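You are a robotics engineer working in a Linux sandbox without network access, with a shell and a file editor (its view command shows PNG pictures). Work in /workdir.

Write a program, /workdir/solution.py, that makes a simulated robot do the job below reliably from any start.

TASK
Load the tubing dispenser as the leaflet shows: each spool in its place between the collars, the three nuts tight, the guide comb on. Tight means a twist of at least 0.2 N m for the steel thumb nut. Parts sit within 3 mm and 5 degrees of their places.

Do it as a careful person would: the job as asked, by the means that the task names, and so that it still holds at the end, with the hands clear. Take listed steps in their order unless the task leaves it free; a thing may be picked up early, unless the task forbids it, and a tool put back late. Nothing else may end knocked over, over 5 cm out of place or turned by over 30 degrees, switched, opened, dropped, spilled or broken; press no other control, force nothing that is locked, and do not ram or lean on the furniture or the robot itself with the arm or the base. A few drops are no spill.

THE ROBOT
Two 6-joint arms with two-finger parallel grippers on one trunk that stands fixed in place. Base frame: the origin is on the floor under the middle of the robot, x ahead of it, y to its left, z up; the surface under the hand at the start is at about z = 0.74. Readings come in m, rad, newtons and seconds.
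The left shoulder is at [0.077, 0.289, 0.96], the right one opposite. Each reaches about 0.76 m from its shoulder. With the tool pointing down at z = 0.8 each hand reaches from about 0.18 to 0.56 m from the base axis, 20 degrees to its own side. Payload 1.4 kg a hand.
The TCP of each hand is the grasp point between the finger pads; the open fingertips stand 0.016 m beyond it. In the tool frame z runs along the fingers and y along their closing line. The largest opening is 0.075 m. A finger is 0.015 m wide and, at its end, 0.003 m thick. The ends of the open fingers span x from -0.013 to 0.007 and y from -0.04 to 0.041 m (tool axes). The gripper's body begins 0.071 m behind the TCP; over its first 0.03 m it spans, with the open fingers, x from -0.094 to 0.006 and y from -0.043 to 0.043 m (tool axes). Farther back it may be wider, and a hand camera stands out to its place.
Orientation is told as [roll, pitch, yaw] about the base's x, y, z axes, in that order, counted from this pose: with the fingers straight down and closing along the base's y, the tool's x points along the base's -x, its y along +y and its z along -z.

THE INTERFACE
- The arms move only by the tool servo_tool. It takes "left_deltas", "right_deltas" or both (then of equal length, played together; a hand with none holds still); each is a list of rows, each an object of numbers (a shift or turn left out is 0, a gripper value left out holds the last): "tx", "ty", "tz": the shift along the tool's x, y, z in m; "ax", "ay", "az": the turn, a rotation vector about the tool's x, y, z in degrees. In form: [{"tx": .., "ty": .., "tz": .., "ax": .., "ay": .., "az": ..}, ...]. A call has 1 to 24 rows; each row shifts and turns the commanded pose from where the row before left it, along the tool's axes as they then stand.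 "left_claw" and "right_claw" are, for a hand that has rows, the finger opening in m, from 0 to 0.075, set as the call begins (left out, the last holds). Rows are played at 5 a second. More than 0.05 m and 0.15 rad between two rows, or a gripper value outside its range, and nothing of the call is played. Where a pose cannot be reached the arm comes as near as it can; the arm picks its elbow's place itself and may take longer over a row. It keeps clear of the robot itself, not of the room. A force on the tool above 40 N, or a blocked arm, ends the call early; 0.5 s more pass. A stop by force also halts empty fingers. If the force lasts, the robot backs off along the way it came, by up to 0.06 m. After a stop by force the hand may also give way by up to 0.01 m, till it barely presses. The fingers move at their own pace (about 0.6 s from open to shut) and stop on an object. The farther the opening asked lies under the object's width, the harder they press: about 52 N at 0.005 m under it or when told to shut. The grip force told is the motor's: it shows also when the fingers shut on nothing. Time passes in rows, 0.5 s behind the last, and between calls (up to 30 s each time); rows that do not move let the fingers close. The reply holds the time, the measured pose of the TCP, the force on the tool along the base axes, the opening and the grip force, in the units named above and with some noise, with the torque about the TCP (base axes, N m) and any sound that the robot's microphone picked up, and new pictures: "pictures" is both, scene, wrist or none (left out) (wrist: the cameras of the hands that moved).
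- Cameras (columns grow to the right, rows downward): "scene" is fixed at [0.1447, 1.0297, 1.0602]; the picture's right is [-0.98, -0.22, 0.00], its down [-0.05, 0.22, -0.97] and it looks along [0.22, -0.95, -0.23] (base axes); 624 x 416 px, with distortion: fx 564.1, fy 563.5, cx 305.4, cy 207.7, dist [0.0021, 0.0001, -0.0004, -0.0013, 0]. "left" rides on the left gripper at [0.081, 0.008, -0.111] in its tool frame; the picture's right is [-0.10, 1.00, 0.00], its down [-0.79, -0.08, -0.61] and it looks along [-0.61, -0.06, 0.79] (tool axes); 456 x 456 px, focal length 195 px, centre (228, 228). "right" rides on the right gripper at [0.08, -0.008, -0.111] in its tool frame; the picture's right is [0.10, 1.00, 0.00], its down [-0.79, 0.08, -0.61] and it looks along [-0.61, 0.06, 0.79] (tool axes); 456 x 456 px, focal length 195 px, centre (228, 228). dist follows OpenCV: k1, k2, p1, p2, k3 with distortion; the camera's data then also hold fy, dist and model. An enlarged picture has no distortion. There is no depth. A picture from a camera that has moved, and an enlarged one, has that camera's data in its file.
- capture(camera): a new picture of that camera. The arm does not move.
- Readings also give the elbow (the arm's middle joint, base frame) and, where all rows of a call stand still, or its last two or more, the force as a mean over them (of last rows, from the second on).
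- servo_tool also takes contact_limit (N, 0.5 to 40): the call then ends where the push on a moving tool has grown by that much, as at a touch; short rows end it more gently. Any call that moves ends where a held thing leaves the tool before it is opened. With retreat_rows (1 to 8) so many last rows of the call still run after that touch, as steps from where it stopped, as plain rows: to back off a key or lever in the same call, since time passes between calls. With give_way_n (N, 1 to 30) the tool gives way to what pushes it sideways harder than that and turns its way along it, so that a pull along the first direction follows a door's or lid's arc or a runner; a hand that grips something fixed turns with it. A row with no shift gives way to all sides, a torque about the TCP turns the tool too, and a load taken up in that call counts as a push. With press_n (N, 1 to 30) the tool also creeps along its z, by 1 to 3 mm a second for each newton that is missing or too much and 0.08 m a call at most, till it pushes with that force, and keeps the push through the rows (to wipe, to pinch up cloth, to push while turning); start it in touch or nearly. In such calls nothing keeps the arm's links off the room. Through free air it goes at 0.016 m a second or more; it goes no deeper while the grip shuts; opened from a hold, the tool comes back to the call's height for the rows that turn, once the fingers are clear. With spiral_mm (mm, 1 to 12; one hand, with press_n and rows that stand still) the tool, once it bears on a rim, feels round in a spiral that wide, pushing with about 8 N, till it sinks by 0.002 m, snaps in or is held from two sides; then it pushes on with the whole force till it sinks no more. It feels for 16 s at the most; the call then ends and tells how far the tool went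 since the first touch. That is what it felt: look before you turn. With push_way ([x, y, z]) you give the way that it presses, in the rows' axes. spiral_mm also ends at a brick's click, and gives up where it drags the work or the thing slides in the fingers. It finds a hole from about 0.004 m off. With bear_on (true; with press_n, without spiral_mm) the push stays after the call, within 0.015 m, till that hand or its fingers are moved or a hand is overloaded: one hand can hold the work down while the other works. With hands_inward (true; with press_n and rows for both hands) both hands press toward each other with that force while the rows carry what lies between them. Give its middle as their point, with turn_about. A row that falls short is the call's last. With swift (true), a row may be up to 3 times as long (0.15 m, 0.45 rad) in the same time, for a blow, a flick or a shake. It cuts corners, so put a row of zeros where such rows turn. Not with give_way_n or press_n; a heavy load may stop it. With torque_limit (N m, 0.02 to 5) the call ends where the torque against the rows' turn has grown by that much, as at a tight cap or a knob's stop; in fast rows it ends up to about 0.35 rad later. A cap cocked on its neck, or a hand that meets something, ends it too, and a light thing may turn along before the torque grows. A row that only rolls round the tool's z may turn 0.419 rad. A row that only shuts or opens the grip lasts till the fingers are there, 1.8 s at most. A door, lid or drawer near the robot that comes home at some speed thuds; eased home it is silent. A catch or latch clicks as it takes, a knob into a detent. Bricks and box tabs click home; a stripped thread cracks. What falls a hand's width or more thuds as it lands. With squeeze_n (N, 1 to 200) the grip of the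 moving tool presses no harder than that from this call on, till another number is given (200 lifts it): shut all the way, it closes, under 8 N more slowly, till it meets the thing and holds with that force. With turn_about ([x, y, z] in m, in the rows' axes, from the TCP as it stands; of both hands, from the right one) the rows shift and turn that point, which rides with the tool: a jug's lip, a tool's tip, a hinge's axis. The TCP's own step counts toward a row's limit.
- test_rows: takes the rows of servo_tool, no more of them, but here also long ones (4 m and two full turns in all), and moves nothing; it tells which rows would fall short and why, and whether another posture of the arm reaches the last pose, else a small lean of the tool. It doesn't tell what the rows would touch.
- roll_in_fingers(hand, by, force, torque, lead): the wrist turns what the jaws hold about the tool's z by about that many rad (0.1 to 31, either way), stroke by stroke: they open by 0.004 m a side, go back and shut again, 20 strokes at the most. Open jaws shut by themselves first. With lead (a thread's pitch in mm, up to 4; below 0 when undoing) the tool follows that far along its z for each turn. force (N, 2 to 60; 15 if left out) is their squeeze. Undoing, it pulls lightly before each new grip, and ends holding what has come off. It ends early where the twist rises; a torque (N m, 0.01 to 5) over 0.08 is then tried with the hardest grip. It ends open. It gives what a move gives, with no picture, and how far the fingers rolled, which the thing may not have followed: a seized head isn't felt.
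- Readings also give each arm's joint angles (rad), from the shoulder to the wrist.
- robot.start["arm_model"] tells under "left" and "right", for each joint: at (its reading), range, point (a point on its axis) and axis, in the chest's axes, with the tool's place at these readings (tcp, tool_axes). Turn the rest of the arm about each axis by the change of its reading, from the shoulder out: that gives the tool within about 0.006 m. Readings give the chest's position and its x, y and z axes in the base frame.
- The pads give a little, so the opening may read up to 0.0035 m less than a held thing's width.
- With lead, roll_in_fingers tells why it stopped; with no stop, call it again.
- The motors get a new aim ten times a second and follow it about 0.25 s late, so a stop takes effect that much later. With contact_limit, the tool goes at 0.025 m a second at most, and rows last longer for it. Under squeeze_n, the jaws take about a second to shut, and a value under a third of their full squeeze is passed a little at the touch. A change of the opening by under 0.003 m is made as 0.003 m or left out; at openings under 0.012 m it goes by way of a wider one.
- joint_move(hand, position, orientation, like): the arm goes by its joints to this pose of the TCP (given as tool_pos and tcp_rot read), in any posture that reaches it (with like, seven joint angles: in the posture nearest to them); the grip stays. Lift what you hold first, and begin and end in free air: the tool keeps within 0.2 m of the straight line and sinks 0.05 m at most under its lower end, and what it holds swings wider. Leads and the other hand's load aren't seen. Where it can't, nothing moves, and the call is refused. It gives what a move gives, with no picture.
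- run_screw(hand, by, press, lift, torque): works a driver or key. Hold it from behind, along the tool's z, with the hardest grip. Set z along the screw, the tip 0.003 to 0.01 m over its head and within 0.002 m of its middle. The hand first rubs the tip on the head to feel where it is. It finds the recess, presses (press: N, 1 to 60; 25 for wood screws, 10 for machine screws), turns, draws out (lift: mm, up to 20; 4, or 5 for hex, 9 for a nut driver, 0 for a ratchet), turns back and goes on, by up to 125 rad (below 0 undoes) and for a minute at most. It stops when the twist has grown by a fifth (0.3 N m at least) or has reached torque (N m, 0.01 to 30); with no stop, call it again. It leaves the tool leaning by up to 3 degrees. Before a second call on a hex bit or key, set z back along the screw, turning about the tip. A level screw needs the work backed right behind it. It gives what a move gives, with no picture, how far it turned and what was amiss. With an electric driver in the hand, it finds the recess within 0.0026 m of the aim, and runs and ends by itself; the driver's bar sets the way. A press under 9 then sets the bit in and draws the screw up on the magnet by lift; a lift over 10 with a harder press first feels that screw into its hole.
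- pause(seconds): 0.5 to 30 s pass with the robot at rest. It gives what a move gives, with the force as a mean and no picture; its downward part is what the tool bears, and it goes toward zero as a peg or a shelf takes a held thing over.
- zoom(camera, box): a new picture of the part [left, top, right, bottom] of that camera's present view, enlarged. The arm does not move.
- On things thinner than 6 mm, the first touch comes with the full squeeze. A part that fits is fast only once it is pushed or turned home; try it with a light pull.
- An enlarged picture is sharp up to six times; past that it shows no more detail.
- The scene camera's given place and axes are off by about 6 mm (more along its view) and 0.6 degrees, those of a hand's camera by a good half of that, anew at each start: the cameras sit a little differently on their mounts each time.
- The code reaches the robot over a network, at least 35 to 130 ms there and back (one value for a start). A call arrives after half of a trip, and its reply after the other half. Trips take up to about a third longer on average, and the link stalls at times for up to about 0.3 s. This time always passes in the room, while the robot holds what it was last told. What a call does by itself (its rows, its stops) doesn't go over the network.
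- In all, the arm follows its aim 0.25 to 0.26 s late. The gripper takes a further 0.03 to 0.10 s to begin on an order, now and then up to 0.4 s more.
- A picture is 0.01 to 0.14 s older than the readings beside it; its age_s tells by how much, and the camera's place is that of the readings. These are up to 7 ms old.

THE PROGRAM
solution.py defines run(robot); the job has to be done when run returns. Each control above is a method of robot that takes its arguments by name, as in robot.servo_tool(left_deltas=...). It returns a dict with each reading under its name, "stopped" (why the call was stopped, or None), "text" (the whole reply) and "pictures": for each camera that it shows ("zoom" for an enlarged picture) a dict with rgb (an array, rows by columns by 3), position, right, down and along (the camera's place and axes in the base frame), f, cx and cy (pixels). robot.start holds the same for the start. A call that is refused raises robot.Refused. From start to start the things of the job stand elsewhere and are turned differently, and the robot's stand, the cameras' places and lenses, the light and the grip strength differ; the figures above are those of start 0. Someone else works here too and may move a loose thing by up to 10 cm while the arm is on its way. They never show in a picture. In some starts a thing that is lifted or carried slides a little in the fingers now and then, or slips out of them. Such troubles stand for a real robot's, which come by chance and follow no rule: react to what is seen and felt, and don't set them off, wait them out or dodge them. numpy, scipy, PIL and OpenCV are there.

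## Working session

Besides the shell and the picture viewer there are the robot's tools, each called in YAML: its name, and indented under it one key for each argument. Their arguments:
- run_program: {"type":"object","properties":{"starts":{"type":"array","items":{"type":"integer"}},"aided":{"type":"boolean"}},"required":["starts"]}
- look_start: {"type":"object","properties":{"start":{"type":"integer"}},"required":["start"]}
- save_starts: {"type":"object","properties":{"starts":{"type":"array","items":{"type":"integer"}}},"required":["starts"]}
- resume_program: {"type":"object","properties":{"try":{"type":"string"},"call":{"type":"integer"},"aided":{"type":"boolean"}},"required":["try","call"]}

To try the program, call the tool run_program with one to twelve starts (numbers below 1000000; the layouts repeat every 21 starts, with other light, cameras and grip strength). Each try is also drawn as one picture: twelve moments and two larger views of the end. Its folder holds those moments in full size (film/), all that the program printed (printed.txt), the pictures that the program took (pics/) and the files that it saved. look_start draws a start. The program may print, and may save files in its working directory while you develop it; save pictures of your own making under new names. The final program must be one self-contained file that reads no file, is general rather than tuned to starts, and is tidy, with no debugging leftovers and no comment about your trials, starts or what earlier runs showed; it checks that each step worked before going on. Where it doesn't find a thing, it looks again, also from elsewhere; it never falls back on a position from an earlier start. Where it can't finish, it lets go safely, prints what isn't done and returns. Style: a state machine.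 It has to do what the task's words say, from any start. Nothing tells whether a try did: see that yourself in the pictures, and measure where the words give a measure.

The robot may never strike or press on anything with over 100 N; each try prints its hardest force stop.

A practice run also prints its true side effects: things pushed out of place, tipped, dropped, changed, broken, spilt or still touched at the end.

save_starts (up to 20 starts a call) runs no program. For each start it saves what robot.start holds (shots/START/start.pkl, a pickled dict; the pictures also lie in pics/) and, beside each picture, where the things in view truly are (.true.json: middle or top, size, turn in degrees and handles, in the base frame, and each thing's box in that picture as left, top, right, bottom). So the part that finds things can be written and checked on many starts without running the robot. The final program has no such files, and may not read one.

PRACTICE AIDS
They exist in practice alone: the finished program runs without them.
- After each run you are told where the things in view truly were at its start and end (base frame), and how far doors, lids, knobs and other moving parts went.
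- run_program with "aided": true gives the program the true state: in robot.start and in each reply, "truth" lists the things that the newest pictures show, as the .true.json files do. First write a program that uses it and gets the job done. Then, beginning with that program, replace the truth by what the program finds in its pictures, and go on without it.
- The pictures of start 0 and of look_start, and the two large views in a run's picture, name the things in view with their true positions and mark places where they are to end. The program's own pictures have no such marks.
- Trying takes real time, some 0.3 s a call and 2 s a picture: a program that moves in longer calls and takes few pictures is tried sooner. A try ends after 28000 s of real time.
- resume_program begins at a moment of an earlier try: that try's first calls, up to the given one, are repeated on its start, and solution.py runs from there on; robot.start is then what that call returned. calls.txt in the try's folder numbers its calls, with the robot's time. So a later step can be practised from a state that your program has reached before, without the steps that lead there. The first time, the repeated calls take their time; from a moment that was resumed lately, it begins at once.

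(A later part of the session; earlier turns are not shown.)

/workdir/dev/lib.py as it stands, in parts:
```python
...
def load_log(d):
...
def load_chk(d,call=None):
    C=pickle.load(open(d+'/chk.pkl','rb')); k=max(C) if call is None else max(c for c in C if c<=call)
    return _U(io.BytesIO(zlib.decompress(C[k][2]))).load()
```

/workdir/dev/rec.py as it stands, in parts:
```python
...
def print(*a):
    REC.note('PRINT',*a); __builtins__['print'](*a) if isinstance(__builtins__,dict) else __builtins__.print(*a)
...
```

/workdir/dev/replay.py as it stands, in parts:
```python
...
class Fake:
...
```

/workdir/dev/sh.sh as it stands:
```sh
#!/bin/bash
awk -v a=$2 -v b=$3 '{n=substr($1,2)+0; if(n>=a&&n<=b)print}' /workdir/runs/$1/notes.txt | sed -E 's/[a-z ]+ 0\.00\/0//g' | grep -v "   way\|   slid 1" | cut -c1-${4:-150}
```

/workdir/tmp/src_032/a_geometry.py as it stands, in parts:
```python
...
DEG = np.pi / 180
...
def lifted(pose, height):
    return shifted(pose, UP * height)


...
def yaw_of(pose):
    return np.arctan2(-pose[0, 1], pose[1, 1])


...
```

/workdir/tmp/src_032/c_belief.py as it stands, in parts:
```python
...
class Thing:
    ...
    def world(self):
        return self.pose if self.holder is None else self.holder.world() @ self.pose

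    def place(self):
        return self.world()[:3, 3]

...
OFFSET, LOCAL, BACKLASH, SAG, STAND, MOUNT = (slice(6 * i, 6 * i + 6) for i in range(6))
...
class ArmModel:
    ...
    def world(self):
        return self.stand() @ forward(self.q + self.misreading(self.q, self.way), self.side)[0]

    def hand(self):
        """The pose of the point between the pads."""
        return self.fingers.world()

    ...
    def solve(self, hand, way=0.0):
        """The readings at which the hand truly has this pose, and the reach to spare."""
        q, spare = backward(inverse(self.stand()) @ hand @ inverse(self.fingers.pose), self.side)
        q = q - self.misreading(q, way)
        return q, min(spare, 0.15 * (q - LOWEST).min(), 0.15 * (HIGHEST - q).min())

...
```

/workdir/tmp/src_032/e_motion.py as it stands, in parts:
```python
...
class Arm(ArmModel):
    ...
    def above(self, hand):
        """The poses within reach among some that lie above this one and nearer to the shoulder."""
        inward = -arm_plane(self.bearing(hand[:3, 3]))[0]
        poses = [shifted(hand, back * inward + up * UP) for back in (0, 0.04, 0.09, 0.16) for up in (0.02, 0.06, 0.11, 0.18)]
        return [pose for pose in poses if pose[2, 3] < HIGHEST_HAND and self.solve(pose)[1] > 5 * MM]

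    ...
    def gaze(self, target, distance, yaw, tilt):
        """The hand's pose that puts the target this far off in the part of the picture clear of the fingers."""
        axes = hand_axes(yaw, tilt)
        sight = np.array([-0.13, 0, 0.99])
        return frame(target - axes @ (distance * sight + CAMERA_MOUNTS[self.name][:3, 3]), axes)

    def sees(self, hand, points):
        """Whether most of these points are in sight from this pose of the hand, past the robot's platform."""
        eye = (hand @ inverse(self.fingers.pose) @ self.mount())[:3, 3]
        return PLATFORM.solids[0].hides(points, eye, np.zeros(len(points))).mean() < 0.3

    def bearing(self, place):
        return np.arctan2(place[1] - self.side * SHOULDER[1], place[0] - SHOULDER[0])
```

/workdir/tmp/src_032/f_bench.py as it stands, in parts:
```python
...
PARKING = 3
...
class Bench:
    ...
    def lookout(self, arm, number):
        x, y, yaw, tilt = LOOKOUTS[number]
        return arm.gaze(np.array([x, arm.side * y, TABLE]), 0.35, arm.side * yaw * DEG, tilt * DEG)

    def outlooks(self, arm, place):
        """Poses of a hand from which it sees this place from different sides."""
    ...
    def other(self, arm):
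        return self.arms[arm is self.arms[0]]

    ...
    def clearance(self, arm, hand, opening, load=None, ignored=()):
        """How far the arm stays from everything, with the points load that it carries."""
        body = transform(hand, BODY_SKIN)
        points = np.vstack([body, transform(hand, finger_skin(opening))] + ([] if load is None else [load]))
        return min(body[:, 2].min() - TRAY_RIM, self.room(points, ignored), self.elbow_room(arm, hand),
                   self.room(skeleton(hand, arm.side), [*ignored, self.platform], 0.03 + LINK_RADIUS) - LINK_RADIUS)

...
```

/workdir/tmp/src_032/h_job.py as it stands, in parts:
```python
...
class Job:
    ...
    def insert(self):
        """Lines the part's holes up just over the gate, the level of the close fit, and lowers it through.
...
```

```bash
cd /workdir; grep -n "PLATFORM" -B1 -A4 src/b_shapes.py; python3 tmp/nw.py 032_start0 681 | grep -v "^m\|^\[0" | cut -c1-150 | head -24;  python3 tmp/nw.py 032_start15 640 | grep -v "^m\|^\[0" | cut -c1-150 | head -28; dev/sh.sh 032_start15 620 650
```

```text
183-             holes(3.6, 12, PIN_YS), 16, 30, reach=121, weight=0.9)
184:PLATFORM = Shape([Box((-200, 172), (-445, 445), (790, 865))], reach=480)
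185-SHAPES = {"base": BASE, "brass collar": collar(26, 12, 0.5), "spacer": collar(28, 18, 0.15),
186-          "white collar": collar(32, 12, 0.1), "spool": SPOOL, "nut": NUT, "bar": BAR, "comb": COMB}
187-
[(670, 'approach'), (681, 'recover'), (687, 'choose')]
base [0.38 0.08 0.74] 0.5620212384206658 start [0.3  0.23 0.8 ] goal [ 0.55 -0.    0.8 ] q (array([ 1.06,  0.86,  1.51, -0.12,  1.17, -0.37]), np.floa
start z 43 | body spool 5 | fingers spool 17 | load platform 10 | elbow 28 | links nut 88 | spare 103
goal z 45 | body spool 27 | fingers spool 76 | load base 66 | elbow 280 | links nut 94 | spare 129
s [0.3  0.23 0.82] z 63 | body spool 5 | fingers spool 18 | load platform 10 | elbow 16 | links nut 100 | spare 101
s [0.3  0.23 0.86] z 103 | body nut 20 | fingers bar 30 | load platform 10 | elbow -1 | links nut 130 | spare 94
s [0.3  0.23 0.91] z 153 | body nut 46 | fingers nut 52 | load platform 19 | elbow -7 | links nut 173 | spare 80
s [0.3  0.23 0.98] z 223 | body nut 92 | fingers nut 108 | load nut 78 | elbow -20 | links nut 239 | spare 52
s [0.29 0.2  0.82] z 63 | body spool 22 | fingers spool 32 | load platform -6 | elbow 46 | links nut 110 | spare 140
s [0.29 0.2  0.86] z 103 | body bar 37 | fingers spool 44 | load platform -6 | elbow 32 | links nut 138 | spare 132
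s [0.29 0.2  0.91] z 153 | body nut 59 | fingers nut 63 | load bar 11 | elbow 29 | links nut 179 | spare 117
s [0.29 0.2  0.98] z 223 | body nut 101 | fingers nut 103 | load nut 59 | elbow 14 | links nut 243 | spare 87
s [0.27 0.15 0.82] z 63 | body spool 43 | fingers spool 55 | load platform -27 | elbow 88 | links nut 128 | spare 158
s [0.27 0.15 0.86] z 103 | body platform 51 | fingers platform 59 | load platform -27 | elbow 77 | links nut 152 | spare 165
s [0.27 0.15 0.91] z 153 | body nut 75 | fingers platform 81 | load nut -4 | elbow 75 | links nut 191 | spare 163
s [0.27 0.15 0.98] z 223 | body nut 116 | fingers nut 113 | load nut 56 | elbow 60 | links nut 251 | spare 129
s [0.24 0.09 0.82] z 63 | body platform 17 | fingers platform 27 | load platform -31 | elbow 152 | links nut 152 | spare 110
s [0.24 0.09 0.86] z 103 | body platform 27 | fingers platform 33 | load platform -34 | elbow 144 | links nut 173 | spare 117
s [0.24 0.09 0.91] z 153 | body platform 56 | fingers platform 55 | load bar 14 | elbow 138 | links nut 208 | spare 132
s [0.24 0.09 0.98] z 223 | body platform 116 | fingers platform 110 | load nut 58 | elbow 128 | links nut 264 | spare 161
g [ 0.55 -0.    0.82] z 65 | body spool 27 | fingers spool 76 | load base 74 | elbow 276 | links nut 105 | spare 127
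g [ 0.55 -0.    0.86] z 105 | body spool 27 | fingers spool 82 | load spool 82 | elbow 272 | links nut 135 | spare 120
g [ 0.55 -0.    0.91] z 155 | body bar 41 | fingers nut 100 | load spool 86 | elbow 266 | links nut 177 | spare 105
g [ 0.55 -0.    0.98] z 225 | body nut 92 | fingers nut 144 | load nut 112 | elbow 262 | links nut 242 | spare 76
[(630, 'approach'), (640, 'recover'), (646, 'recover')]
base [0.39 0.11 0.74] -1.2445267962361533 start [0.19 0.01 0.8 ] goal [ 0.28 -0.06  0.8 ] q (array([1.04, 0.6 , 1.79, 0.8 , 1.5 , 0.98]), np.float64(0
start z 98 | body platform 9 | fingers platform 7 | load platform 0 | elbow 140 | links nut 125 | spare 111
goal z 98 | body spool 31 | fingers spool 43 | load platform -10 | elbow 159 | links nut 93 | spare 107
s [0.19 0.01 0.82] z 118 | body platform 15 | fingers platform 8 | load platform 0 | elbow 139 | links nut 136 | spare 101
s [0.19 0.01 0.86] z 158 | body platform 53 | fingers platform 10 | load platform 0 | elbow 139 | links nut 165 | spare 80
s [0.19 0.01 0.91] z 208 | body platform 103 | fingers platform 33 | load platform 15 | elbow 140 | links nut 206 | spare 53
s [0.19 0.01 0.98] z 278 | body nut 159 | fingers platform 102 | load platform 85 | elbow 141 | links nut 268 | spare 13
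s [ 0.18 -0.03  0.82] z 118 | body platform 12 | fingers platform -7 | load platform -15 | elbow 177 | links nut 142 | spare 112
s [ 0.18 -0.03  0.86] z 158 | body platform 52 | fingers platform -5 | load platform -15 | elbow 178 | links nut 169 | spare 90
s [ 0.18 -0.03  0.91] z 208 | body platform 102 | fingers platform 31 | load platform 15 | elbow 177 | links nut 209 | spare 62
s [ 0.18 -0.03  0.98] z 278 | body nut 169 | fingers platform 101 | load platform 85 | elbow 180 | links nut 271 | spare 21
s [ 0.16 -0.07  0.82] z 118 | body platform 11 | fingers platform -26 | load platform -30 | elbow 225 | links nut 161 | spare 123
s [ 0.16 -0.07  0.86] z 158 | body platform 50 | fingers platform -18 | load platform -35 | elbow 227 | links nut 186 | spare 98
s [ 0.16 -0.07  0.91] z 208 | body platform 100 | fingers platform 30 | load platform 15 | elbow 223 | links nut 223 | spare 68
s [ 0.16 -0.07  0.98] z 278 | body platform 170 | fingers platform 100 | load platform 85 | elbow 227 | links nut 282 | spare 26
s [ 0.13 -0.14  0.82] z 118 | body platform 8 | fingers platform -36 | load platform -30 | elbow 294 | links bar 204 | spare 87
s [ 0.13 -0.14  0.86] z 158 | body platform 48 | fingers platform -20 | load platform -35 | elbow 294 | links nut 225 | spare 100
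s [ 0.13 -0.14  0.91] z 208 | body platform 98 | fingers platform 30 | load platform 15 | elbow 290 | links nut 257 | spare 67
s [ 0.13 -0.14  0.98] z 278 | body platform 167 | fingers platform 100 | load platform 85 | elbow 293 | links nut 309 | spare 24
g [ 0.28 -0.06  0.82] z 118 | body spool 35 | fingers spool 47 | load platform -13 | elbow 158 | links nut 108 | spare 97
g [ 0.28 -0.06  0.86] z 158 | body nut 50 | fingers nut 62 | load platform -13 | elbow 157 | links nut 142 | spare 77
g [ 0.28 -0.06  0.91] z 208 | body nut 81 | fingers nut 88 | load platform 15 | elbow 157 | links nut 188 | spare 50
g [ 0.28 -0.06  0.98] z 278 | body nut 144 | fingers nut 125 | load nut 83 | elbow 156 | links nut 255 | spare 10
g [ 0.25 -0.09  0.82] z 118 | body platform 33 | fingers platform 44 | load platform -30 | elbow 186 | links nut 124 | spare 109
g [ 0.25 -0.09  0.86] z 158 | body platform 55 | fingers platform 59 | load platform -35 | elbow 186 | links nut 155 | spare 87
g [ 0.25 -0.09  0.91] z 208 | body nut 98 | fingers platform 70 | load platform 15 | elbow 186 | links nut 197 | spare 59
g [ 0.25 -0.09  0.98] z 278 | body nut 154 | fingers platform 118 | load platform 85 | elbow 187 | links nut 262 | spare 19
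[621]    fit base 0.31/47 | 
[624]    fit base 0.91/182 | white 0.35/17
[626]    fit base 0.88/178 | white 0.35/27 nut 0.41/61
[628]    fit  | 
[630]    fit base 0.89/113 | white 0.38/21
[630] == approach 19 comb right tilt 5 merit 0.26 aside [28. -6.] lean 0 0.00
[634]    fit comb 0.78/269 | 
[634]    confirm comb [77.6]
[638]    land [-0.6 -0.3] high [-0.]
[638] == pick 19
[640] == set_aside 19
[640] PRINT Step 20: the right arm has no clear way.
[640] == recover 19
[641] == put_back 19
[646] | 
[646] | 
[646]    confirm comb [ 0. -3.]
[646] PRINT Step 20: the comb does not stand where it was set down.
[646] == recover 19
[648] == search 19
[650]    fit base 0.91/114 | 
```

```bash
cd /workdir; grep -B12 "no clear way" runs/032_start7/notes.txt | cut -c1-140 | grep -v "  way"; dev/sh.sh 032_start39 462 500 170
```

```text
[616]    confirm comb [77.7]
[617]    land [-0.3  3.5] high [-2.1]
[619]    land [0.4 3.4] high [-3.5]
[621]    land [2.2 5.2] high [-4.7]
[623]    land [2.1 4. ] high [-4.9]
[625]    land [2.8 5.5] high [-6.2]
[627]    land [-1.7 -0.4] high [-1.2]
[627] == pick 19
[630]    fit comb 0.83/249 | space 0.25/4
[630]    confirm comb [82.6]
[630]    slid 1 [5.6 1.1]
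[630] == carry 19
[630] PRINT Step 20: the right arm has no clear way.
[462]    fit nut 0.95/48 | 
[462]    confirm nut [94.6]
[463]    land [ 0.5 -0.6] high [1.5]
[463] == start_nut 17
[464]    sunk -0.72 [-0. -1.] [2.9, 0.2, 4.9]
[466]    pulled -1.01 0.92 [-3.3, -3.6, -4.3]
[467] == release 17
[469] == check 17
[470]    fit nut 0.92/61 | 
[470]    confirm nut [91.6]
[470] == choose 18
[470] == approach 18 nut right tilt 25 merit 1.25 seat  lean 0 0.00
[473]    fit nut 0.96/61 | 
[473]    confirm nut [96.]
[475]    fit nut 0.94/61 | 
[475]    confirm nut [93.7]
[476]    land [-0.4 -0.5] high [0.5]
[476] == pick 18
[479]    fit nut 0.95/46 | 
[479]    confirm nut [95.1]
[479] == carry 18
[481]    fit base 0.59/205 spool 0.45/51 spool 0.53/69 spool 0.82/228 spool 0.64/179 spool 0.44/16 white collar 0.63/15 white collar 0.34/17 bar 0.82/138 nut 0.75/4 nut 0
[481]    confirm base [69.]
[481] == insert 18
[482]    fit nut 0.98/46 | 
[482]    confirm nut [97.5]
[483]    land [ 0.  -1.4] high [1.5]
[485]    land [-0.2  0.1] high [0.9]
[485] == start_nut 18
[486]    sunk -0.10 [-0.8  0.1] [5.3, 2.5, 1.9]
[488]    pulled -0.46 2.09 [0.0, -0.1, -1.9]
[489] == release 18
[491] == check 18
[492]    fit nut 0.25/61 | spool 0.25/106 white 0.10/19 bar 0.09/58
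[492]    confirm nut [25.4]
[492] PRINT Step 19: the nut is not in its place.
[492] == recover 18
[493] == search 18
[495]    fit base 0.78/215 | white 0.20/22 white 0.26/19 nut 0.37/63
[497]    fit base 0.72/220 | white 0.42/24
[499]    fit base 0.76/204 | brass 0.05/5 white 0.00/2 white 0.39/31
```

```bash
cd /workdir; cat dev/ov.py | head -20; python3 dev/ov.py 032_start39 470 481 482 492; python3 - <<'E'
import sys; sys.path.insert(0,'dev')
from lib import *
log,_=load_log('runs/032_start39')
for k in (470,481,492,495,530):
    t=log[k][2].get('truth')
    print(k,[(x['name'],np.round(x.get('middle',x.get('top')),4).tolist(),x.get('turn')) for x in t if 'nut' in x['name'] or 'base' in x['name'] or 'bar' in x['name']] if t else None)
for k in range(483,492):
    n,kw,r=log[k]; print(k,n,r['right_force'],r['right_opening'],r['right_tool_pos'])
E
```

```text
# ov.py RUN call call ... : overlays of fits -> tmp/a.png
import sys; sys.path.insert(0,'/workdir/dev')
from lib import *
d='/workdir/runs/'+sys.argv[1]; log,_=load_log(d); base,fits=pickle.load(open(d+'/fits.pkl','rb'))
args=sys.argv[2:]; plain='-p' in args; args=[a for a in args if a!='-p']
calls=[c for a in args for c in (range(int(a.split('-')[0]),int(a.split('-')[1])+1) if '-' in a else [int(a)])]
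ims=[]
for c in calls:
    r=log[c-base][2]
    if not isinstance(r,dict): continue
    for k,p in r.get('pictures',{}).items():
        im=cv2.resize(with_rgb(p)['rgb'],(456,456)).copy(); F=[f for f in fits if f[0]==c]
        if F and not plain:
            for (u,v),h in zip(F[-1][1].astype(float),F[-1][2]): cv2.circle(im,(int(u+.5),int(v+.5)),1,(0,255,0) if h else (255,0,255),-1)
        cv2.putText(im,str(c),(4,16),0,0.55,(255,255,0),2); ims.append(im)
save('/workdir/tmp/a.png',ims,min(4,len(ims)))Traceback (most recent call last):
  File "<stdin>", line 6, in <module>
    return _wrapfunc(a, 'round', decimals=decimals, out=out)
    return _wrapit(obj, method, *args, **kwds)
    result = getattr(arr, method)(*args, **kwds)
TypeError: unsupported operand type(s) for *: 'NoneType' and 'float'
```

View /workdir/tmp/a.png

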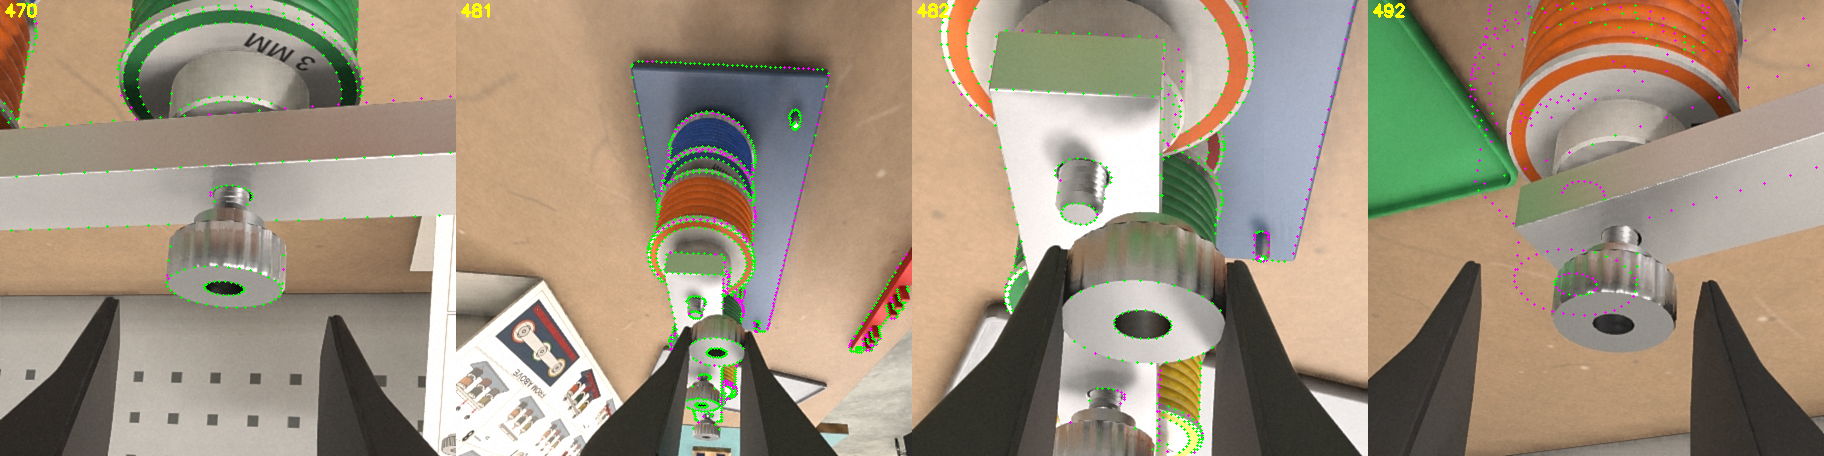

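```bash
cd /workdir; python3 - <<'E'
import sys; sys.path.insert(0,'dev')
from replay import *
import lib
log,_=load_log('runs/032_start39')
print(log[470][2]['truth'][0])
for k in (1,300,440,470,481,482,492,495,530):
    t=log[k][2].get('truth')
    print(k,[x for x in t if 'base' in x['name']][:1] if t else None)
for k in range(483,492):
    n,kw,r=log[k]; print(k,n,r['right_force'],r['right_opening'],r['right_tool_pos'])
job=load_chk('runs/032_start39',492); lib.REC=Fake(None,0,0,True); b=job.bench; arm=job.plan.arm; place=job.plan.part.place()
print(place,b.base.place(),yaw_of(b.base.world())/DEG,arm.hand()[:3,3])
for turn in (0,-.5,.5):
  for distance in (0.22,):
    for tilt in (12, 24, 36, 48, 0, -12, -24):
        h=arm.gaze(place, distance, arm.bearing(place) + turn, tilt * DEG)
        print(turn,distance,tilt,h[:3,3],'%.3f'%arm.solve(h)[1],arm.sees(h,place[None]-(0.012,0,0)),'%.3f'%b.clearance(arm,h,arm.opening))
print(len(b.outlooks(arm,place)))
E
```

```text
{'name': 'brass foot collar', 'centre': [0.54, -0.067, 0.758], 'size': [0.026, 0.026, 0.012], 'yaw': -85.0, 'tilt': 0, 'foot_top_z': [0.752, 0.764]}
1 []
300 []
440 []
470 []
481 []
482 []
492 []
495 []
530 []
483 servo_tool [-6.5, -2.3, -2.8] 0.0243 [0.5385, -0.0607, 0.9223]
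484 servo_tool [-6.7, -2.2, -2.7] 0.0243 [0.5396, -0.0644, 0.9332]
485 servo_tool [5.0, 1.8, 2.0] 0.0243 [0.5403, -0.0647, 0.9229]
486 servo_tool [5.3, 2.5, 1.9] 0.0243 [0.5411, -0.0644, 0.9181]
487 servo_tool [-7.0, -4.5, -2.5] 0.0239 [0.5374, -0.0513, 0.9172]
488 servo_tool [0.0, -0.1, -1.9] 0.0239 [0.5389, -0.0501, 0.9192]
489 servo_tool [5.6, 3.9, 1.9] 0.0239 [0.539, -0.0505, 0.9198]
490 servo_tool [3.7, 2.7, 0.8] 0.0452 [0.5395, -0.0501, 0.9198]
491 servo_tool [-4.4, -3.2, -1.3] 0.0452 [0.5374, -0.0505, 0.9254]
[ 0.55 -0.06  0.89] [0.55 0.03 0.74] 0.5589125861272011 [ 0.55 -0.06  0.92]
0 0.22 12 [ 0.57 -0.04  1.  ] -0.078 True 0.030
0 0.22 24 [ 0.55 -0.05  1.01] -0.011 True 0.030
0 0.22 36 [ 0.53 -0.06  1.  ] 0.059 True 0.030
0 0.22 48 [ 0.51 -0.07  1.  ] 0.134 True 0.030
0 0.22 0 [ 0.59 -0.03  0.99] -0.138 True 0.030
0 0.22 -12 [ 0.61 -0.02  0.98] -0.192 True 0.030
0 0.22 -24 [ 0.63 -0.01  0.96] -0.239 True 0.030
-0.5 0.22 12 [ 0.58 -0.06  1.  ] -0.079 True 0.030
-0.5 0.22 24 [ 0.55 -0.05  1.01] -0.022 True 0.030
-0.5 0.22 36 [ 0.53 -0.05  1.  ] 0.039 True 0.030
-0.5 0.22 48 [ 0.5  -0.05  1.  ] 0.101 True 0.030
-0.5 0.22 0 [ 0.6  -0.06  0.99] -0.132 True 0.030
-0.5 0.22 -12 [ 0.62 -0.06  0.98] -0.180 True 0.030
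-0.5 0.22 -24 [ 0.64 -0.06  0.96] -0.222 True 0.030
0.5 0.22 12 [ 0.56 -0.03  1.  ] -0.073 True 0.030
0.5 0.22 24 [ 0.55 -0.05  1.01] -0.014 True 0.030
0.5 0.22 36 [ 0.53 -0.07  1.  ] 0.048 True 0.030
0.5 0.22 48 [ 0.52 -0.09  1.  ] 0.113 True 0.030
0.5 0.22 0 [ 0.57 -0.01  0.99] -0.127 True 0.030
0.5 0.22 -12 [0.59 0.   0.98] -0.176 True 0.030
0.5 0.22 -24 [0.6  0.02 0.96] -0.219 True 0.030
3
```

```bash
cd /workdir; python3 - <<'E'
import sys; sys.path.insert(0,'dev')
from replay import *
import lib
log,_=load_log('runs/032_start39')
for k in (1,100,200,270,300,440,470,481,482,492,495,530):
    t=log[k][2].get('truth')
    while not t: k+=1; t=log[k][2].get('truth')
    print(k,[(x['name'][:12],x['centre'],x['yaw']) for x in t if 'brass' in x['name'] or 'disp' in x['name']][:4] if t else None)
job=load_chk('runs/032_start39',492); lib.REC=Fake(None,0,0,True); b=job.bench; arm=job.plan.arm; place=job.plan.part.place()
start=arm.hand()
print('room',b.clearance(arm,start,arm.opening), [b.clearance(arm,lifted(start,h),arm.opening) for h in (0.005,.01,.015,.02,.03)])
print([ (s[:3,3],b.clearance(arm,s,arm.opening)) for s in arm.above(start)])
print(b.other(arm).hand()[:3,3], b.lookout(b.other(arm),PARKING)[:3,3])
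E
dev/sh.sh 032_start39 255 300 120
```

```text
1 [('brass foot c', [0.393, -0.199, 0.75], -96.0), ('brass foot c', [0.386, -0.261, 0.75], -96.0), ('brass foot c', [0.379, -0.322, 0.75], -96.0)]
100 [('brass foot c', [0.54, -0.068, 0.758], -86.0), ('brass foot c', [0.54, 0.02, 0.758], -77.0), ('brass foot c', [0.54, 0.108, 0.758], -53.0)]
200 [('brass foot c', [0.54, -0.068, 0.758], -86.0), ('brass foot c', [0.54, 0.02, 0.758], -77.0), ('brass foot c', [0.54, 0.108, 0.758], -53.0)]
270 [('brass foot c', [0.54, -0.068, 0.758], -86.0), ('brass foot c', [0.54, 0.02, 0.758], -77.0), ('brass foot c', [0.54, 0.108, 0.758], -53.0)]
300 [('brass foot c', [0.54, -0.068, 0.758], -86.0), ('brass foot c', [0.54, 0.02, 0.758], -77.0), ('brass foot c', [0.54, 0.108, 0.758], -53.0)]
440 [('brass foot c', [0.54, -0.067, 0.758], -85.0), ('brass foot c', [0.539, 0.02, 0.758], -76.0), ('brass foot c', [0.538, 0.108, 0.758], -52.0)]
470 [('brass foot c', [0.54, -0.067, 0.758], -85.0), ('brass foot c', [0.539, 0.02, 0.758], -76.0), ('brass foot c', [0.538, 0.108, 0.758], -52.0)]
481 [('brass foot c', [0.54, -0.067, 0.758], -85.0), ('brass foot c', [0.539, 0.02, 0.758], -76.0), ('brass foot c', [0.538, 0.108, 0.758], -52.0)]
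482 [('brass foot c', [0.54, -0.067, 0.758], -85.0), ('brass foot c', [0.539, 0.02, 0.758], -76.0), ('brass foot c', [0.538, 0.108, 0.758], -52.0)]
492 [('brass foot c', [0.54, -0.068, 0.758], -85.0), ('brass foot c', [0.539, 0.02, 0.758], -76.0), ('brass foot c', [0.538, 0.108, 0.758], -52.0)]
495 [('brass foot c', [0.54, -0.068, 0.758], -85.0), ('brass foot c', [0.539, 0.02, 0.758], -76.0), ('brass foot c', [0.538, 0.108, 0.758], -52.0)]
530 [('brass foot c', [0.54, -0.068, 0.758], -85.0), ('brass foot c', [0.539, 0.02, 0.758], -76.0), ('brass foot c', [0.538, 0.108, 0.758], -52.0)]
room 0.008060483477319608 [np.float64(0.008607565803025857), np.float64(0.01129869126338238), np.float64(0.015206266188559258), np.float64(0.01961633275100129), np.float64(0.029016203848845713)]
[(array([ 0.51, -0.08,  0.94]), np.float64(0.02080020616137806)), (array([ 0.51, -0.08,  0.98]), 0.03), (array([ 0.47, -0.1 ,  0.94]), 0.03), (array([ 0.47, -0.1 ,  0.98]), 0.03), (array([ 0.47, -0.1 ,  1.03]), 0.03), (array([ 0.4 , -0.13,  0.94]), 0.03), (array([ 0.4 , -0.13,  0.98]), 0.03), (array([ 0.4 , -0.13,  1.03]), 0.03)]
[0.28 0.31 0.98] [0.28 0.31 0.98]
[256]    fit base 0.69/172 spool 0.88/194 spacer 0.62/87 spool 0.69/201 | 
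[256]    confirm base [74.]
[256] == insert 11
[257]    fit spool 0.56/280 | 
[257]    fit spool 0.56/280 | 
[257]    confirm spool [55.6 52.6]
[258]    fit spool 0.54/272 | 
[258]    fit spool 0.54/272 | 
[258]    fit spool 0.61/285 | 
[258]    fit spool 0.61/284 | 
[258]    fit spool 0.61/284 | 
[258]    fit spool 0.35/299 | 
[258]    fit spool 0.33/298 | 
[258]    fit spool 0.24/261 | 
[258]    fit spool 0.35/279 | 
[258]    fit spool 0.57/268 | 
[258]    fit spool 0.53/272 | 
[258]    fit spool 0.38/156 | 
[258]    fit spool 0.40/280 | 
[258]    confirm spool [54.4 51.4 58.4 58.3 57.8 31.6 30.4 21.3 32.3 54.4 50.4 35.3 37.3]
[258]    slid 5 [0.6 0. ]
[259]    land [-2.8  2.7] high [7.]
[261]    land [-3.8  1.8] high [5.]
[263]    land [-3.4  2.1] high [3.9]
[265]    land [-2.9  2.8] high [4.9]
[267]    land [-2.2  1.8] high [9.6]
[269]    land [-3.8  2.1] high [3.7]
[271]    land [-2.7  1.5] high [9.8]
[273]    land [-3.5  1.9] high [4.8]
[274] PRINT Step 12: the left hand does not get to its goal.
[274] == recover 11
[275] == search 11
[275] == carry 11
[277]    fit base 0.74/182 spool 0.90/216 spacer 0.60/87 spool 0.65/209 spool 0.25/4 | 
[277]    confirm base [74.2]
[277] == insert 11
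[278]    fit spool 0.58/281 | 
[278]    fit spool 0.58/281 | 
[278]    confirm spool [57.8 54.8]
[279]    fit spool 0.54/273 | 
[279]    fit spool 0.54/273 | 
[279]    fit spool 0.60/284 | 
[279]    fit spool 0.60/284 | 
[279]    fit spool 0.59/284 | 
[279]    fit spool 0.38/286 | 
[279]    fit spool 0.34/298 | 
[279]    fit spool 0.26/262 | 
[279]    fit spool 0.46/273 | 
[279]    fit spool 0.55/272 | 
[279]    fit spool 0.59/203 | 
[279]    fit spool 0.39/167 | 
[279]    fit spool 0.41/279 | 
[279]    confirm spool [54.2 50.8 57.5 57.1 56.4 34.9 30.6 23.1 42.6 52.1 55.9 36.5 38.1]
[279]    slid 5 [0.2 0.1]
[280]    land [-2.8  2.5] high [6.7]
[282]    land [-3.   2.3] high [4.7]
[284]    land [-3.3  1.7] high [5.4]
[286]    land [-2.9  2.3] high [4.7]
[288]    land [-2.6  2.3] high [7.]
[290]    land [-2.6  1.7] high [8.8]
[292]    land [-3.   1.6] high [7.9]
[294]    land [-2.1  0.6] high [9.9]
[295] PRINT Step 12: the left hand does not get to its goal.
[295] == recover 11
[296] == put_back 11
```

```bash
cd /workdir; python3 dev/ov.py 032_start39 256 257 277 278 481 495 497 499; grep "fit base" runs/032_start39/notes.txt | awk '{print $1,$4}' | tr '\n' ' ' | cut -c1-1500; python3 - <<'E'
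import sys; sys.path.insert(0,'dev')
from replay import *
for run in ('032_start39','032_start18'):
  for c in (60,250,480):
    job=load_chk('runs/'+run,c)
    for a in job.bench.arms:
        e=a.errors; print(run,c,a.name,'off',e[OFFSET]/DEG,'loc',e[LOCAL]/DEG,'stand',e[STAND][:3]*1000,e[STAND][3:]/DEG,'mount',e[MOUNT][:3]*1000,e[MOUNT][3:]/DEG)
E
```

```text
[3] 0.85/331 [5] 0.79/581 [7] 0.86/295 [13] 0.71/627 [15] 0.63/356 [21] 0.78/471 [23] 0.72/625 [25] 0.86/68 [28] 0.82/327 [30] 0.71/605 [32] 0.71/625 [34] 0.64/226 [48] 0.86/295 [66] 0.84/459 [84] 0.84/572 [103] 0.80/564 [121] 0.72/458 [141] 0.80/248 [160] 0.84/235 [178] 0.84/374 [196] 0.78/438 [217] 0.77/423 [235] 0.67/300 [256] 0.69/172 [277] 0.74/182 [312] 0.73/197 [333] 0.79/189 [367] 0.80/259 [385] 0.79/335 [403] 0.77/28 [429] 0.68/104 [461] 0.51/118 [461] 0.52/118 [481] 0.59/205 [495] 0.78/215 [497] 0.72/220 [499] 0.76/204 [503] 0.57/149 [505] 0.76/211 [507] 0.83/44 [510] 0.81/184 [512] 0.74/196 [514] 0.75/211 [516] 0.86/83 [521] 0.90/192 [523] 0.77/121 [527] 0.86/124 [529] 0.80/217 [531] 0.61/108 [536] 0.78/94 [538] 0.76/126 [544] 0.64/147 [546] 0.74/211 [548] 0.85/43 [551] 0.76/184 [553] 0.66/203 [555] 0.72/211 [557] 0.87/83 [562] 0.91/192 [564] 0.74/122 [568] 0.87/131 [570] 0.79/217 [572] 0.58/108 [577] 0.72/95 [579] 0.80/126 [585] 0.56/146 [587] 0.78/211 [589] 0.84/43 [592] 0.77/184 [594] 0.63/204 [596] 0.75/211 [598] 0.83/82 [603] 0.86/192 [605] 0.70/122 [609] 0.88/133 [611] 0.80/217 [613] 0.79/108 [618] 0.79/95 [620] 0.79/126 [626] 0.67/146 [628] 0.74/211 [630] 0.82/43 [633] 0.80/184 [635] 0.60/207 [637] 0.71/211 [639] 0.86/83 [644] 0.88/192 [646] 0.63/121 [650] 0.86/128 [652] 0.81/217 [654] 0.53/108 [659] 0.76/94 [661] 0.74/126 [667] 0.65/149 [669] 0.77/211 [671] 0.85/43 [674] 0.79/185 [676] 0.64/207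 [678] 0.73/211 [680] 0.85/83 [685] 0.89/193 [687] 0.77/121 [691
032_start39 60 right off [-0.18  0.35  0.04  4.69 -1.12 -1.68] loc [-0.    0.01  0.01  0.01  0.02 -0.03] stand [26.74  4.03 -1.81] [ 0.09 -0.49 -0.06] mount [0.73 3.23 0.02] [-0.02 -0.02 -0.08]
032_start39 60 left off [ 0.02  0.76 -0.38 -0.06 -0.48 -2.06] loc [ 0.   -0.    0.    0.   -0.01 -0.  ] stand [9.65 7.66 2.2 ] [-0.26 -0.74 -0.01] mount [ 2.73 -0.31  0.82] [-0.04 -0.16  0.08]
032_start39 250 right off [-0.12  0.31  0.19  4.59 -1.08 -1.57] loc [-0.   -0.   -0.   -0.01 -0.    0.  ] stand [27.7   3.85 -2.11] [ 0.07 -0.52 -0.04] mount [ 0.77  3.25 -0.4 ] [-0.07 -0.02 -0.09]
032_start39 250 left off [ 0.09  0.95  0.47 -0.67 -0.51 -1.96] loc [ 0.04  0.01  0.01 -0.03  0.   -0.03] stand [9.63 7.77 4.57] [-0.15 -0.89 -0.03] mount [2.92 0.03 0.48] [-0.04 -0.22  0.16]
032_start39 480 right off [-0.14  0.24  0.22  4.64 -1.01 -1.25] loc [-0.   -0.04 -0.03 -0.01  0.   -0.  ] stand [28.53  4.23 -2.61] [ 0.03 -0.61 -0.05] mount [ 0.49  2.67 -0.34] [-0.2   0.   -0.41]
032_start39 480 left off [ 0.08  1.02  0.46 -0.65 -0.55 -1.97] loc [-0.  0. -0. -0.  0. -0.] stand [10.68  7.7   4.61] [-0.12 -0.91 -0.03] mount [3.22 0.05 0.43] [-0.05 -0.22  0.17]
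032_start18 60 right off [-0.31  0.43  0.08  4.68 -1.17 -2.08] loc [-0.  0.  0.  0. -0.  0.] stand [25.54  4.31 -3.08] [ 0.26 -0.69 -0.1 ] mount [-3.57  2.42 12.17] [-0.   -0.15  0.01]
032_start18 60 left off [-0.13  0.09 -0.17  0.26 -0.68 -2.36] loc [ 0.05 -0.01 -0.   -0.01 -0.01  0.  ] stand [9.58 5.22 1.66] [-0.   -0.56  0.04] mount [ 2.98 -1.54  2.45] [ 0.22 -0.48  0.14]
032_start18 250 right off [-0.34  0.28  0.24  4.6  -1.23 -1.95] loc [-0. -0.  0. -0. -0.  0.] stand [25.91  4.64 -3.08] [ 0.15 -0.64 -0.11] mount [-3.59  2.4  11.87] [-0.01 -0.13 -0.02]
032_start18 250 left off [ 0.01 -0.07  0.21  0.03 -0.66 -2.32] loc [-0.01  0.   -0.    0.    0.    0.  ] stand [10.13  5.95  0.36] [-0.12 -0.68 -0.  ] mount [ 2.73 -1.36  2.31] [ 0.23 -0.46  0.15]
032_start18 480 right off [-0.32  0.18  0.31  4.78 -1.22 -1.49] loc [ 0.05  0.05  0.03 -0.07 -0.01 -0.08] stand [26.13  4.59 -3.66] [ 0.01 -0.72 -0.1 ] mount [-3.86  1.85 11.97] [-0.14 -0.18 -0.36]
032_start18 480 left off [ 0.01 -0.07  0.19  0.02 -0.68 -2.34] loc [ 0.  0.  0. -0. -0. -0.] stand [10.12  6.07  0.25] [-0.13 -0.69 -0.  ] mount [ 2.71 -1.43  2.27] [ 0.21 -0.45  0.14]
```

View /workdir/tmp/a.png

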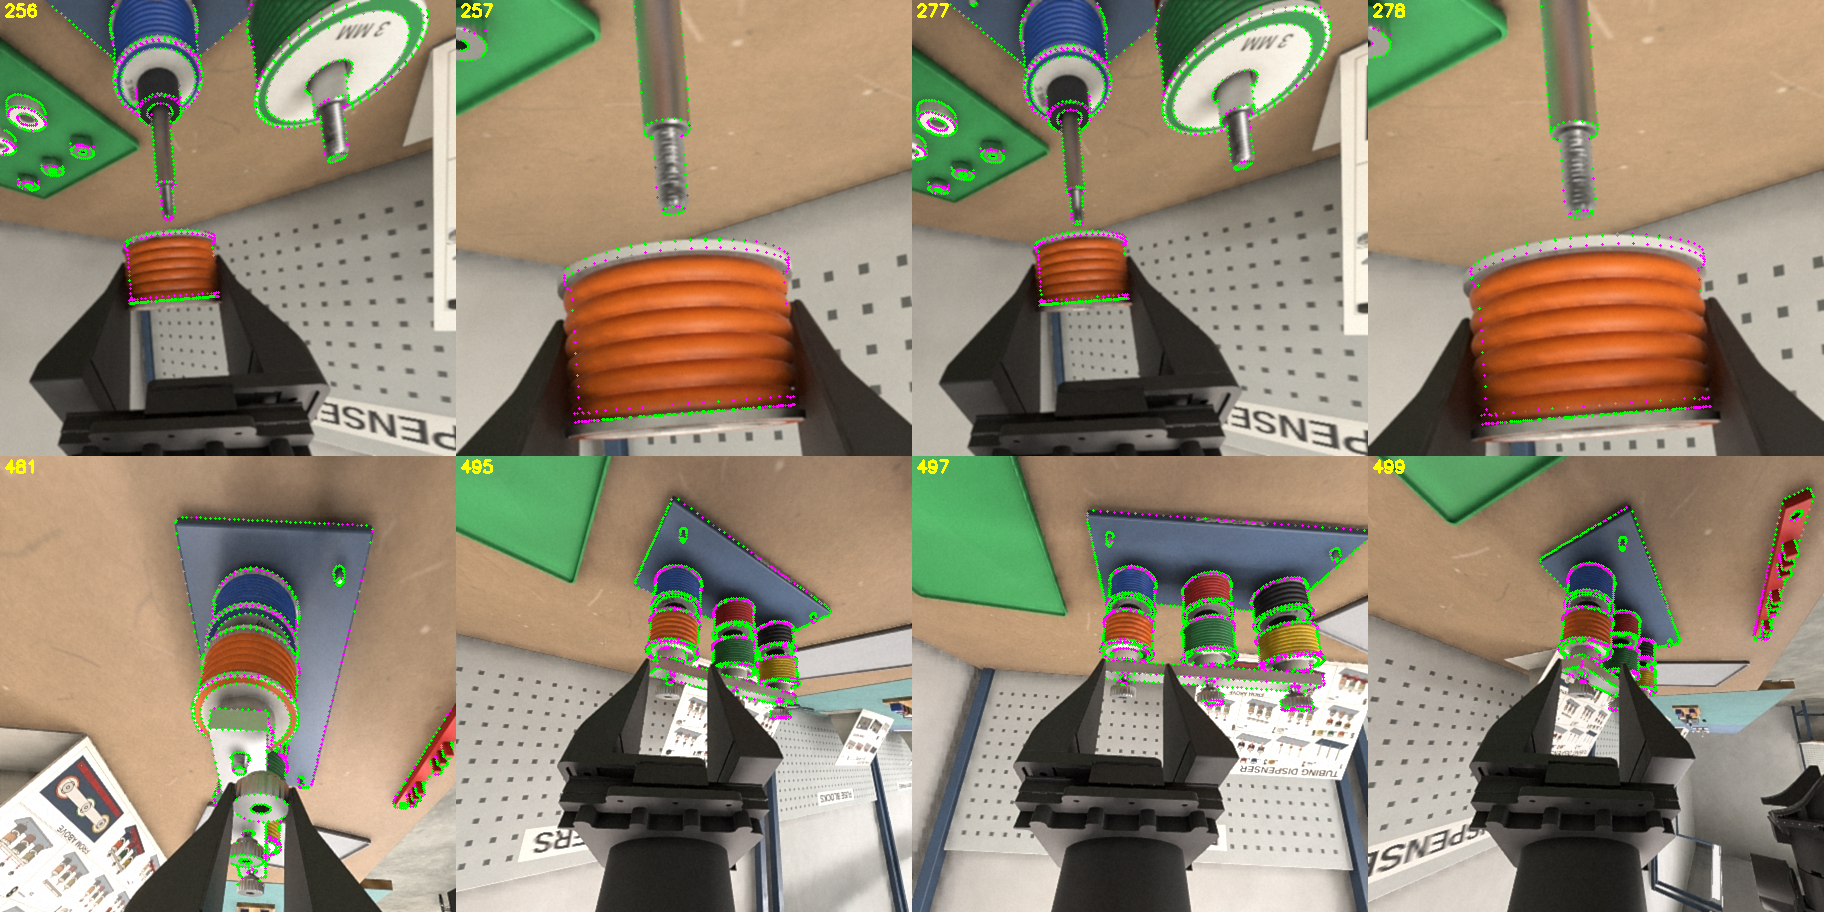

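```bash
cd /workdir; cat src/d_vision.py | sed -n 1,202p
```

```text
# ---------------------------------------------------------------- fitting edges to a picture

def sample(image, pixels):
    pixels = pixels.astype(np.float32).reshape(len(pixels), -1, 2)
    return cv2.remap(image, pixels, None, cv2.INTER_LINEAR, borderMode=cv2.BORDER_REPLICATE)


def gradients(rgb):
    smooth = cv2.GaussianBlur(rgb.astype(np.float32), (0, 0), 0.7)
    return cv2.Scharr(smooth, -1, 1, 0, scale=1 / 32), cv2.Scharr(smooth, -1, 0, 1, scale=1 / 32)


def edge_field(dx, dy):
    """For each pixel, cosine and sine of twice the edge's direction, scaled by how clear the edge is."""
    xx, yy, xy = (dx * dx).sum(2), (dy * dy).sum(2), (dx * dy).sum(2)
    around = cv2.GaussianBlur(xx + yy, (0, 0), 3)
    return np.dstack([xx - yy, 2 * xy]) / (xx + yy + 0.4 * around + 40)[..., None]


def doubled(normals):
    return np.stack([normals[:, 0] ** 2 - normals[:, 1] ** 2, 2 * normals[:, 0] * normals[:, 1]], 1)


class Edges:
    """The edge samples of some things that a view should show."""

    def __init__(self, view, things, others):
        self.view, self.things = view, things
        eye = view.arm.camera()[:3, 3]
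        rows, owners, groups = [], [], []
        for number, thing in enumerate(things):
            for samples in thing.shape.outlines(transform(inverse(thing.world()), eye)):
                rows.append(samples)
                owners += [number] * len(samples)
                groups += [len(rows)] * len(samples)
        self.rows, self.owners = np.vstack(rows), np.array(owners)
        self.project()
        seen = view.shows(self.points, self.pixels, others, things, self.owners)
        groups = np.array(groups)[seen]
        self.rows, self.owners = self.rows[seen], self.owners[seen]
        self.shares = np.minimum(1, 6 / np.bincount(groups)[groups]) if seen.any() else np.zeros(0)
        self.project()

    def project(self):
        poses = np.array([thing.world() for thing in self.things])[self.owners]
        offsets, tangents, outward = (np.einsum("nij,nj->ni", poses[:, :3, :3], self.rows[:, k:k + 3])
                                      for k in (0, 3, 6))
        self.points = offsets + poses[:, :3, 3]
        self.pixels, self.depths, self.slopes = self.view.project(self.points)
        along = np.einsum("nij,nj->ni", self.slopes, tangents)
        normals = along[:, ::-1] * (1, -1) / (np.linalg.norm(along, axis=1, keepdims=True) + 1e-9)
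        inward = np.einsum("ni,nij,nj->n", normals, self.slopes, outward) < 0
        self.normals = np.where(inward[:, None], -normals, normals)

    def jacobian(self, directions):
        """How far each sample moves along its direction in the picture with each error of the belief."""
        push = np.einsum("ni,nij->nj", directions, self.slopes)
        wrenches = np.hstack([push, np.cross(self.points, push)])
        camera = self.view.arm.twists(of_camera=True)
        matrix = np.zeros((len(push), camera.shape[1]))
        for number in np.unique(self.owners):
            own = self.owners == number
            matrix[own] = wrenches[own] @ (self.things[number].twists() - camera)
        return matrix

    def match(self, reach):
        """For each sample, the distance along its normal to the likeliest edge, and its clearness."""
        steps = np.arange(-reach - 1, reach + 1.01, 0.5)
        pixels = self.pixels[:, None] + steps[:, None] * self.normals[:, None]
        dx, dy = sample(self.view.dx, pixels), sample(self.view.dy, pixels)
        nx, ny = self.normals.T[..., None, None]
        across, along, tints = dx * nx + dy * ny, dy * nx - dx * ny, self.rows[:, None, 9:]
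        strength = np.where(tints.any(2), -(across * tints).sum(2) - 0.5 * np.abs((along * tints).sum(2)),
                            np.linalg.norm(across, axis=2) - 0.5 * np.linalg.norm(along, axis=2))
        before, middle, after = strength[:, :-2], strength[:, 1:-1], strength[:, 2:]
        merit = np.sqrt(middle.clip(0)) * np.exp(-0.5 * (steps[1:-1] / reach) ** 2) * (middle >= before) * (middle > after)
        best = np.arange(len(merit)), merit.argmax(1)
        bend = np.minimum(before[best] - 2 * middle[best] + after[best], -1e-6)
        distances = steps[1:-1][best[1]] + 0.25 * np.clip((before[best] - after[best]) / bend, -1, 1)
        return distances, np.clip((middle[best] - 2) / 10, 0, 1) * (merit[best] > 0)


class View:
    """A picture from a hand's camera, taken with the arm where it now is."""

    def __init__(self, arm, picture):
        self.arm, self.belief = arm, arm.belief
        self.rgb, self.f = np.ascontiguousarray(picture["rgb"]), picture["f"]
        self.centre = np.array([picture["cx"], picture["cy"]]) - 0.5
        self.dx, self.dy = gradients(self.rgb)
        self.field = edge_field(self.dx, self.dy)

    def project(self, points):
        """Pixels and depths of points, and how the pixels change with the points."""
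        camera = self.arm.camera()
        local = transform(inverse(camera), points)
        depths = np.maximum(local[:, 2], 1e-3)
        flat = local[:, :2] / depths[:, None]
        slopes = (camera[:3, :2].T - flat[..., None] * camera[:3, 2]) * (self.f / depths)[:, None, None]
        return self.centre + self.f * flat, depths, slopes

    def frames(self, points):
        """Whether a fair part of these points lies in the picture, and they don't look too small."""
        pixels, depths, _ = self.project(points)
        inside = ((pixels > 0) & (pixels < self.rgb.shape[1::-1])).all(1)
        return inside.mean() > 0.08 and depths.mean() < 2.1 * MM * self.f

    def shows(self, points, pixels, others, things=(), owners=None):
        """Which points lie in the picture, hidden neither by the hand nor by a thing."""
        seen = ((pixels > 3) & (pixels < np.array(self.rgb.shape[1::-1]) - 4)).all(1)
        eye = self.arm.camera()[:3, 3]
        screens = [(thing, thing.shape.solids) for thing in dict.fromkeys([*others, *things])]
        if self.arm.fingers not in things:
            screens.append((self.arm.fingers, finger_solids(self.arm.opening)))
        for thing, solids in screens:
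            into = inverse(thing.world())
            local, viewpoint = transform(into, points[seen]), transform(into, eye)
            own = owners[seen] == things.index(thing) if thing in things else np.zeros(len(local), bool)
            grow = np.where(own, -0.3 * MM, 0.7 * MM)
            hidden = np.zeros(len(local), bool)
            for solid in solids:
                hidden |= solid.hides(local, viewpoint, grow)
            seen[seen] = ~hidden
        return seen

    def search(self, things, others):
        """The correction, within the belief's doubt, that best lays the things' edges on the picture's."""
        edges = Edges(self, things, others)
        root = np.linalg.cholesky(self.belief.cov)
        count = len(edges.rows)
        if count < 8:
            return np.zeros(len(root))
        moves = np.stack([edges.jacobian(np.tile(axis, (count, 1))) @ root for axis in np.eye(2)], 1)
        _, sizes, ways = np.linalg.svd(moves.reshape(2 * count, -1) / np.sqrt(count), full_matrices=False)
        ways, sizes = ways[sizes > 0.4][:6], sizes[sizes > 0.4][:6]
        if not len(ways) or sizes[0] < 1.2:
            return np.zeros(len(root))
        some = np.linspace(0, count - 1, min(count, 250)).astype(int)
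        moves, pixels, wanted = (moves[some] @ ways.T).reshape(-1, len(ways)), edges.pixels[some], doubled(edges.normals[some])
        random = np.random.default_rng(0)
        guesses, blur = random.normal(0, 1.4, (6000, len(ways))), np.clip(sizes[0] / 4, 1.5, 5)
        for _ in range(5):
            field = cv2.GaussianBlur(self.field, (0, 0), blur)
            found = sample(field, pixels + (guesses @ moves.T).reshape(len(guesses), -1, 2))
            merit = np.einsum("gni,ni->g", found, wanted) / len(some) * max(blur, 1.5) - 0.004 * (guesses ** 2).sum(1)
            best = guesses[np.argsort(-merit)[:40]]
            guesses = np.vstack([best, best.repeat(50, 0) + random.normal(0, 1, (2000, len(ways))) * np.minimum(0.6 * blur / sizes, 0.6)])
            blur = max(0.6 * blur, 0.8)
        return root @ ways.T @ best[0]

    def align(self, things, others, total):
        """Gauss-Newton steps from the correction total on; gives the new total, information and scores."""
        prior = np.linalg.inv(self.belief.cov)
        information, edges = prior, None
        for reach in (4, 3, 2.5, 2, 1.5):
            if edges is None or reach == 2.5:
                edges = Edges(self, things, others)
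            if len(edges.rows) < 4:
                return total, prior, {thing: (0.0, 0) for thing in things}
            misses, clearness = edges.match(reach)
            jacobian, step = edges.jacobian(edges.normals), np.zeros(len(prior))
            noise = np.hypot(0.5, 0.2 * MM * self.f / edges.depths)
            for _ in range(3):
                left = misses - jacobian @ step
                weights = edges.shares * clearness / noise ** 2 / (1 + (left / np.maximum(noise, reach / 3)) ** 2)
                information = prior + jacobian.T @ (jacobian * weights[:, None])
                step = np.linalg.solve(information, jacobian.T @ (weights * misses) - prior @ total)
            self.belief.correct(step)
            total = total + step
            edges.project()
        hits = np.sqrt(clearness) * (np.abs(misses - jacobian @ step) < 1.3 * noise)
        self.last = edges, hits
        return total, information, {thing: (hits[own].mean() if own.any() else 0.0, own.sum())
                                    for number, thing in enumerate(things) for own in [edges.owners == number]}

    def fit(self, things, others, sought=()):
        """Corrects the belief by the things that the picture bears out; gives (score, samples) of each.
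        A sought thing in the hand tells nothing of the arm's pose, so the rest is then sought as well."""
        scores = {}
        while things:
            total = np.zeros(len(self.belief.cov))
            groups = [[thing for thing in things if thing in sought]]
            if any(thing.holder is self.arm for thing in sought):
                groups.append([thing for thing in things if thing not in sought])
            for group in filter(None, groups):
                step = self.search(group, others)
                self.belief.correct(step)
                total += step
            total, information, found = self.align(things, others, total)
            scores.update(found)
            if not any(count and score < FAIR_SCORE for score, count in found.values()):
                cov = np.linalg.inv(information)
                self.belief.cov = (cov + cov.T) / 2
                break
            self.belief.correct(-total)
            things = [thing for thing in things if found[thing][0] >= FAIR_SCORE]
        return scores


FAIR_SCORE = 0.3
```

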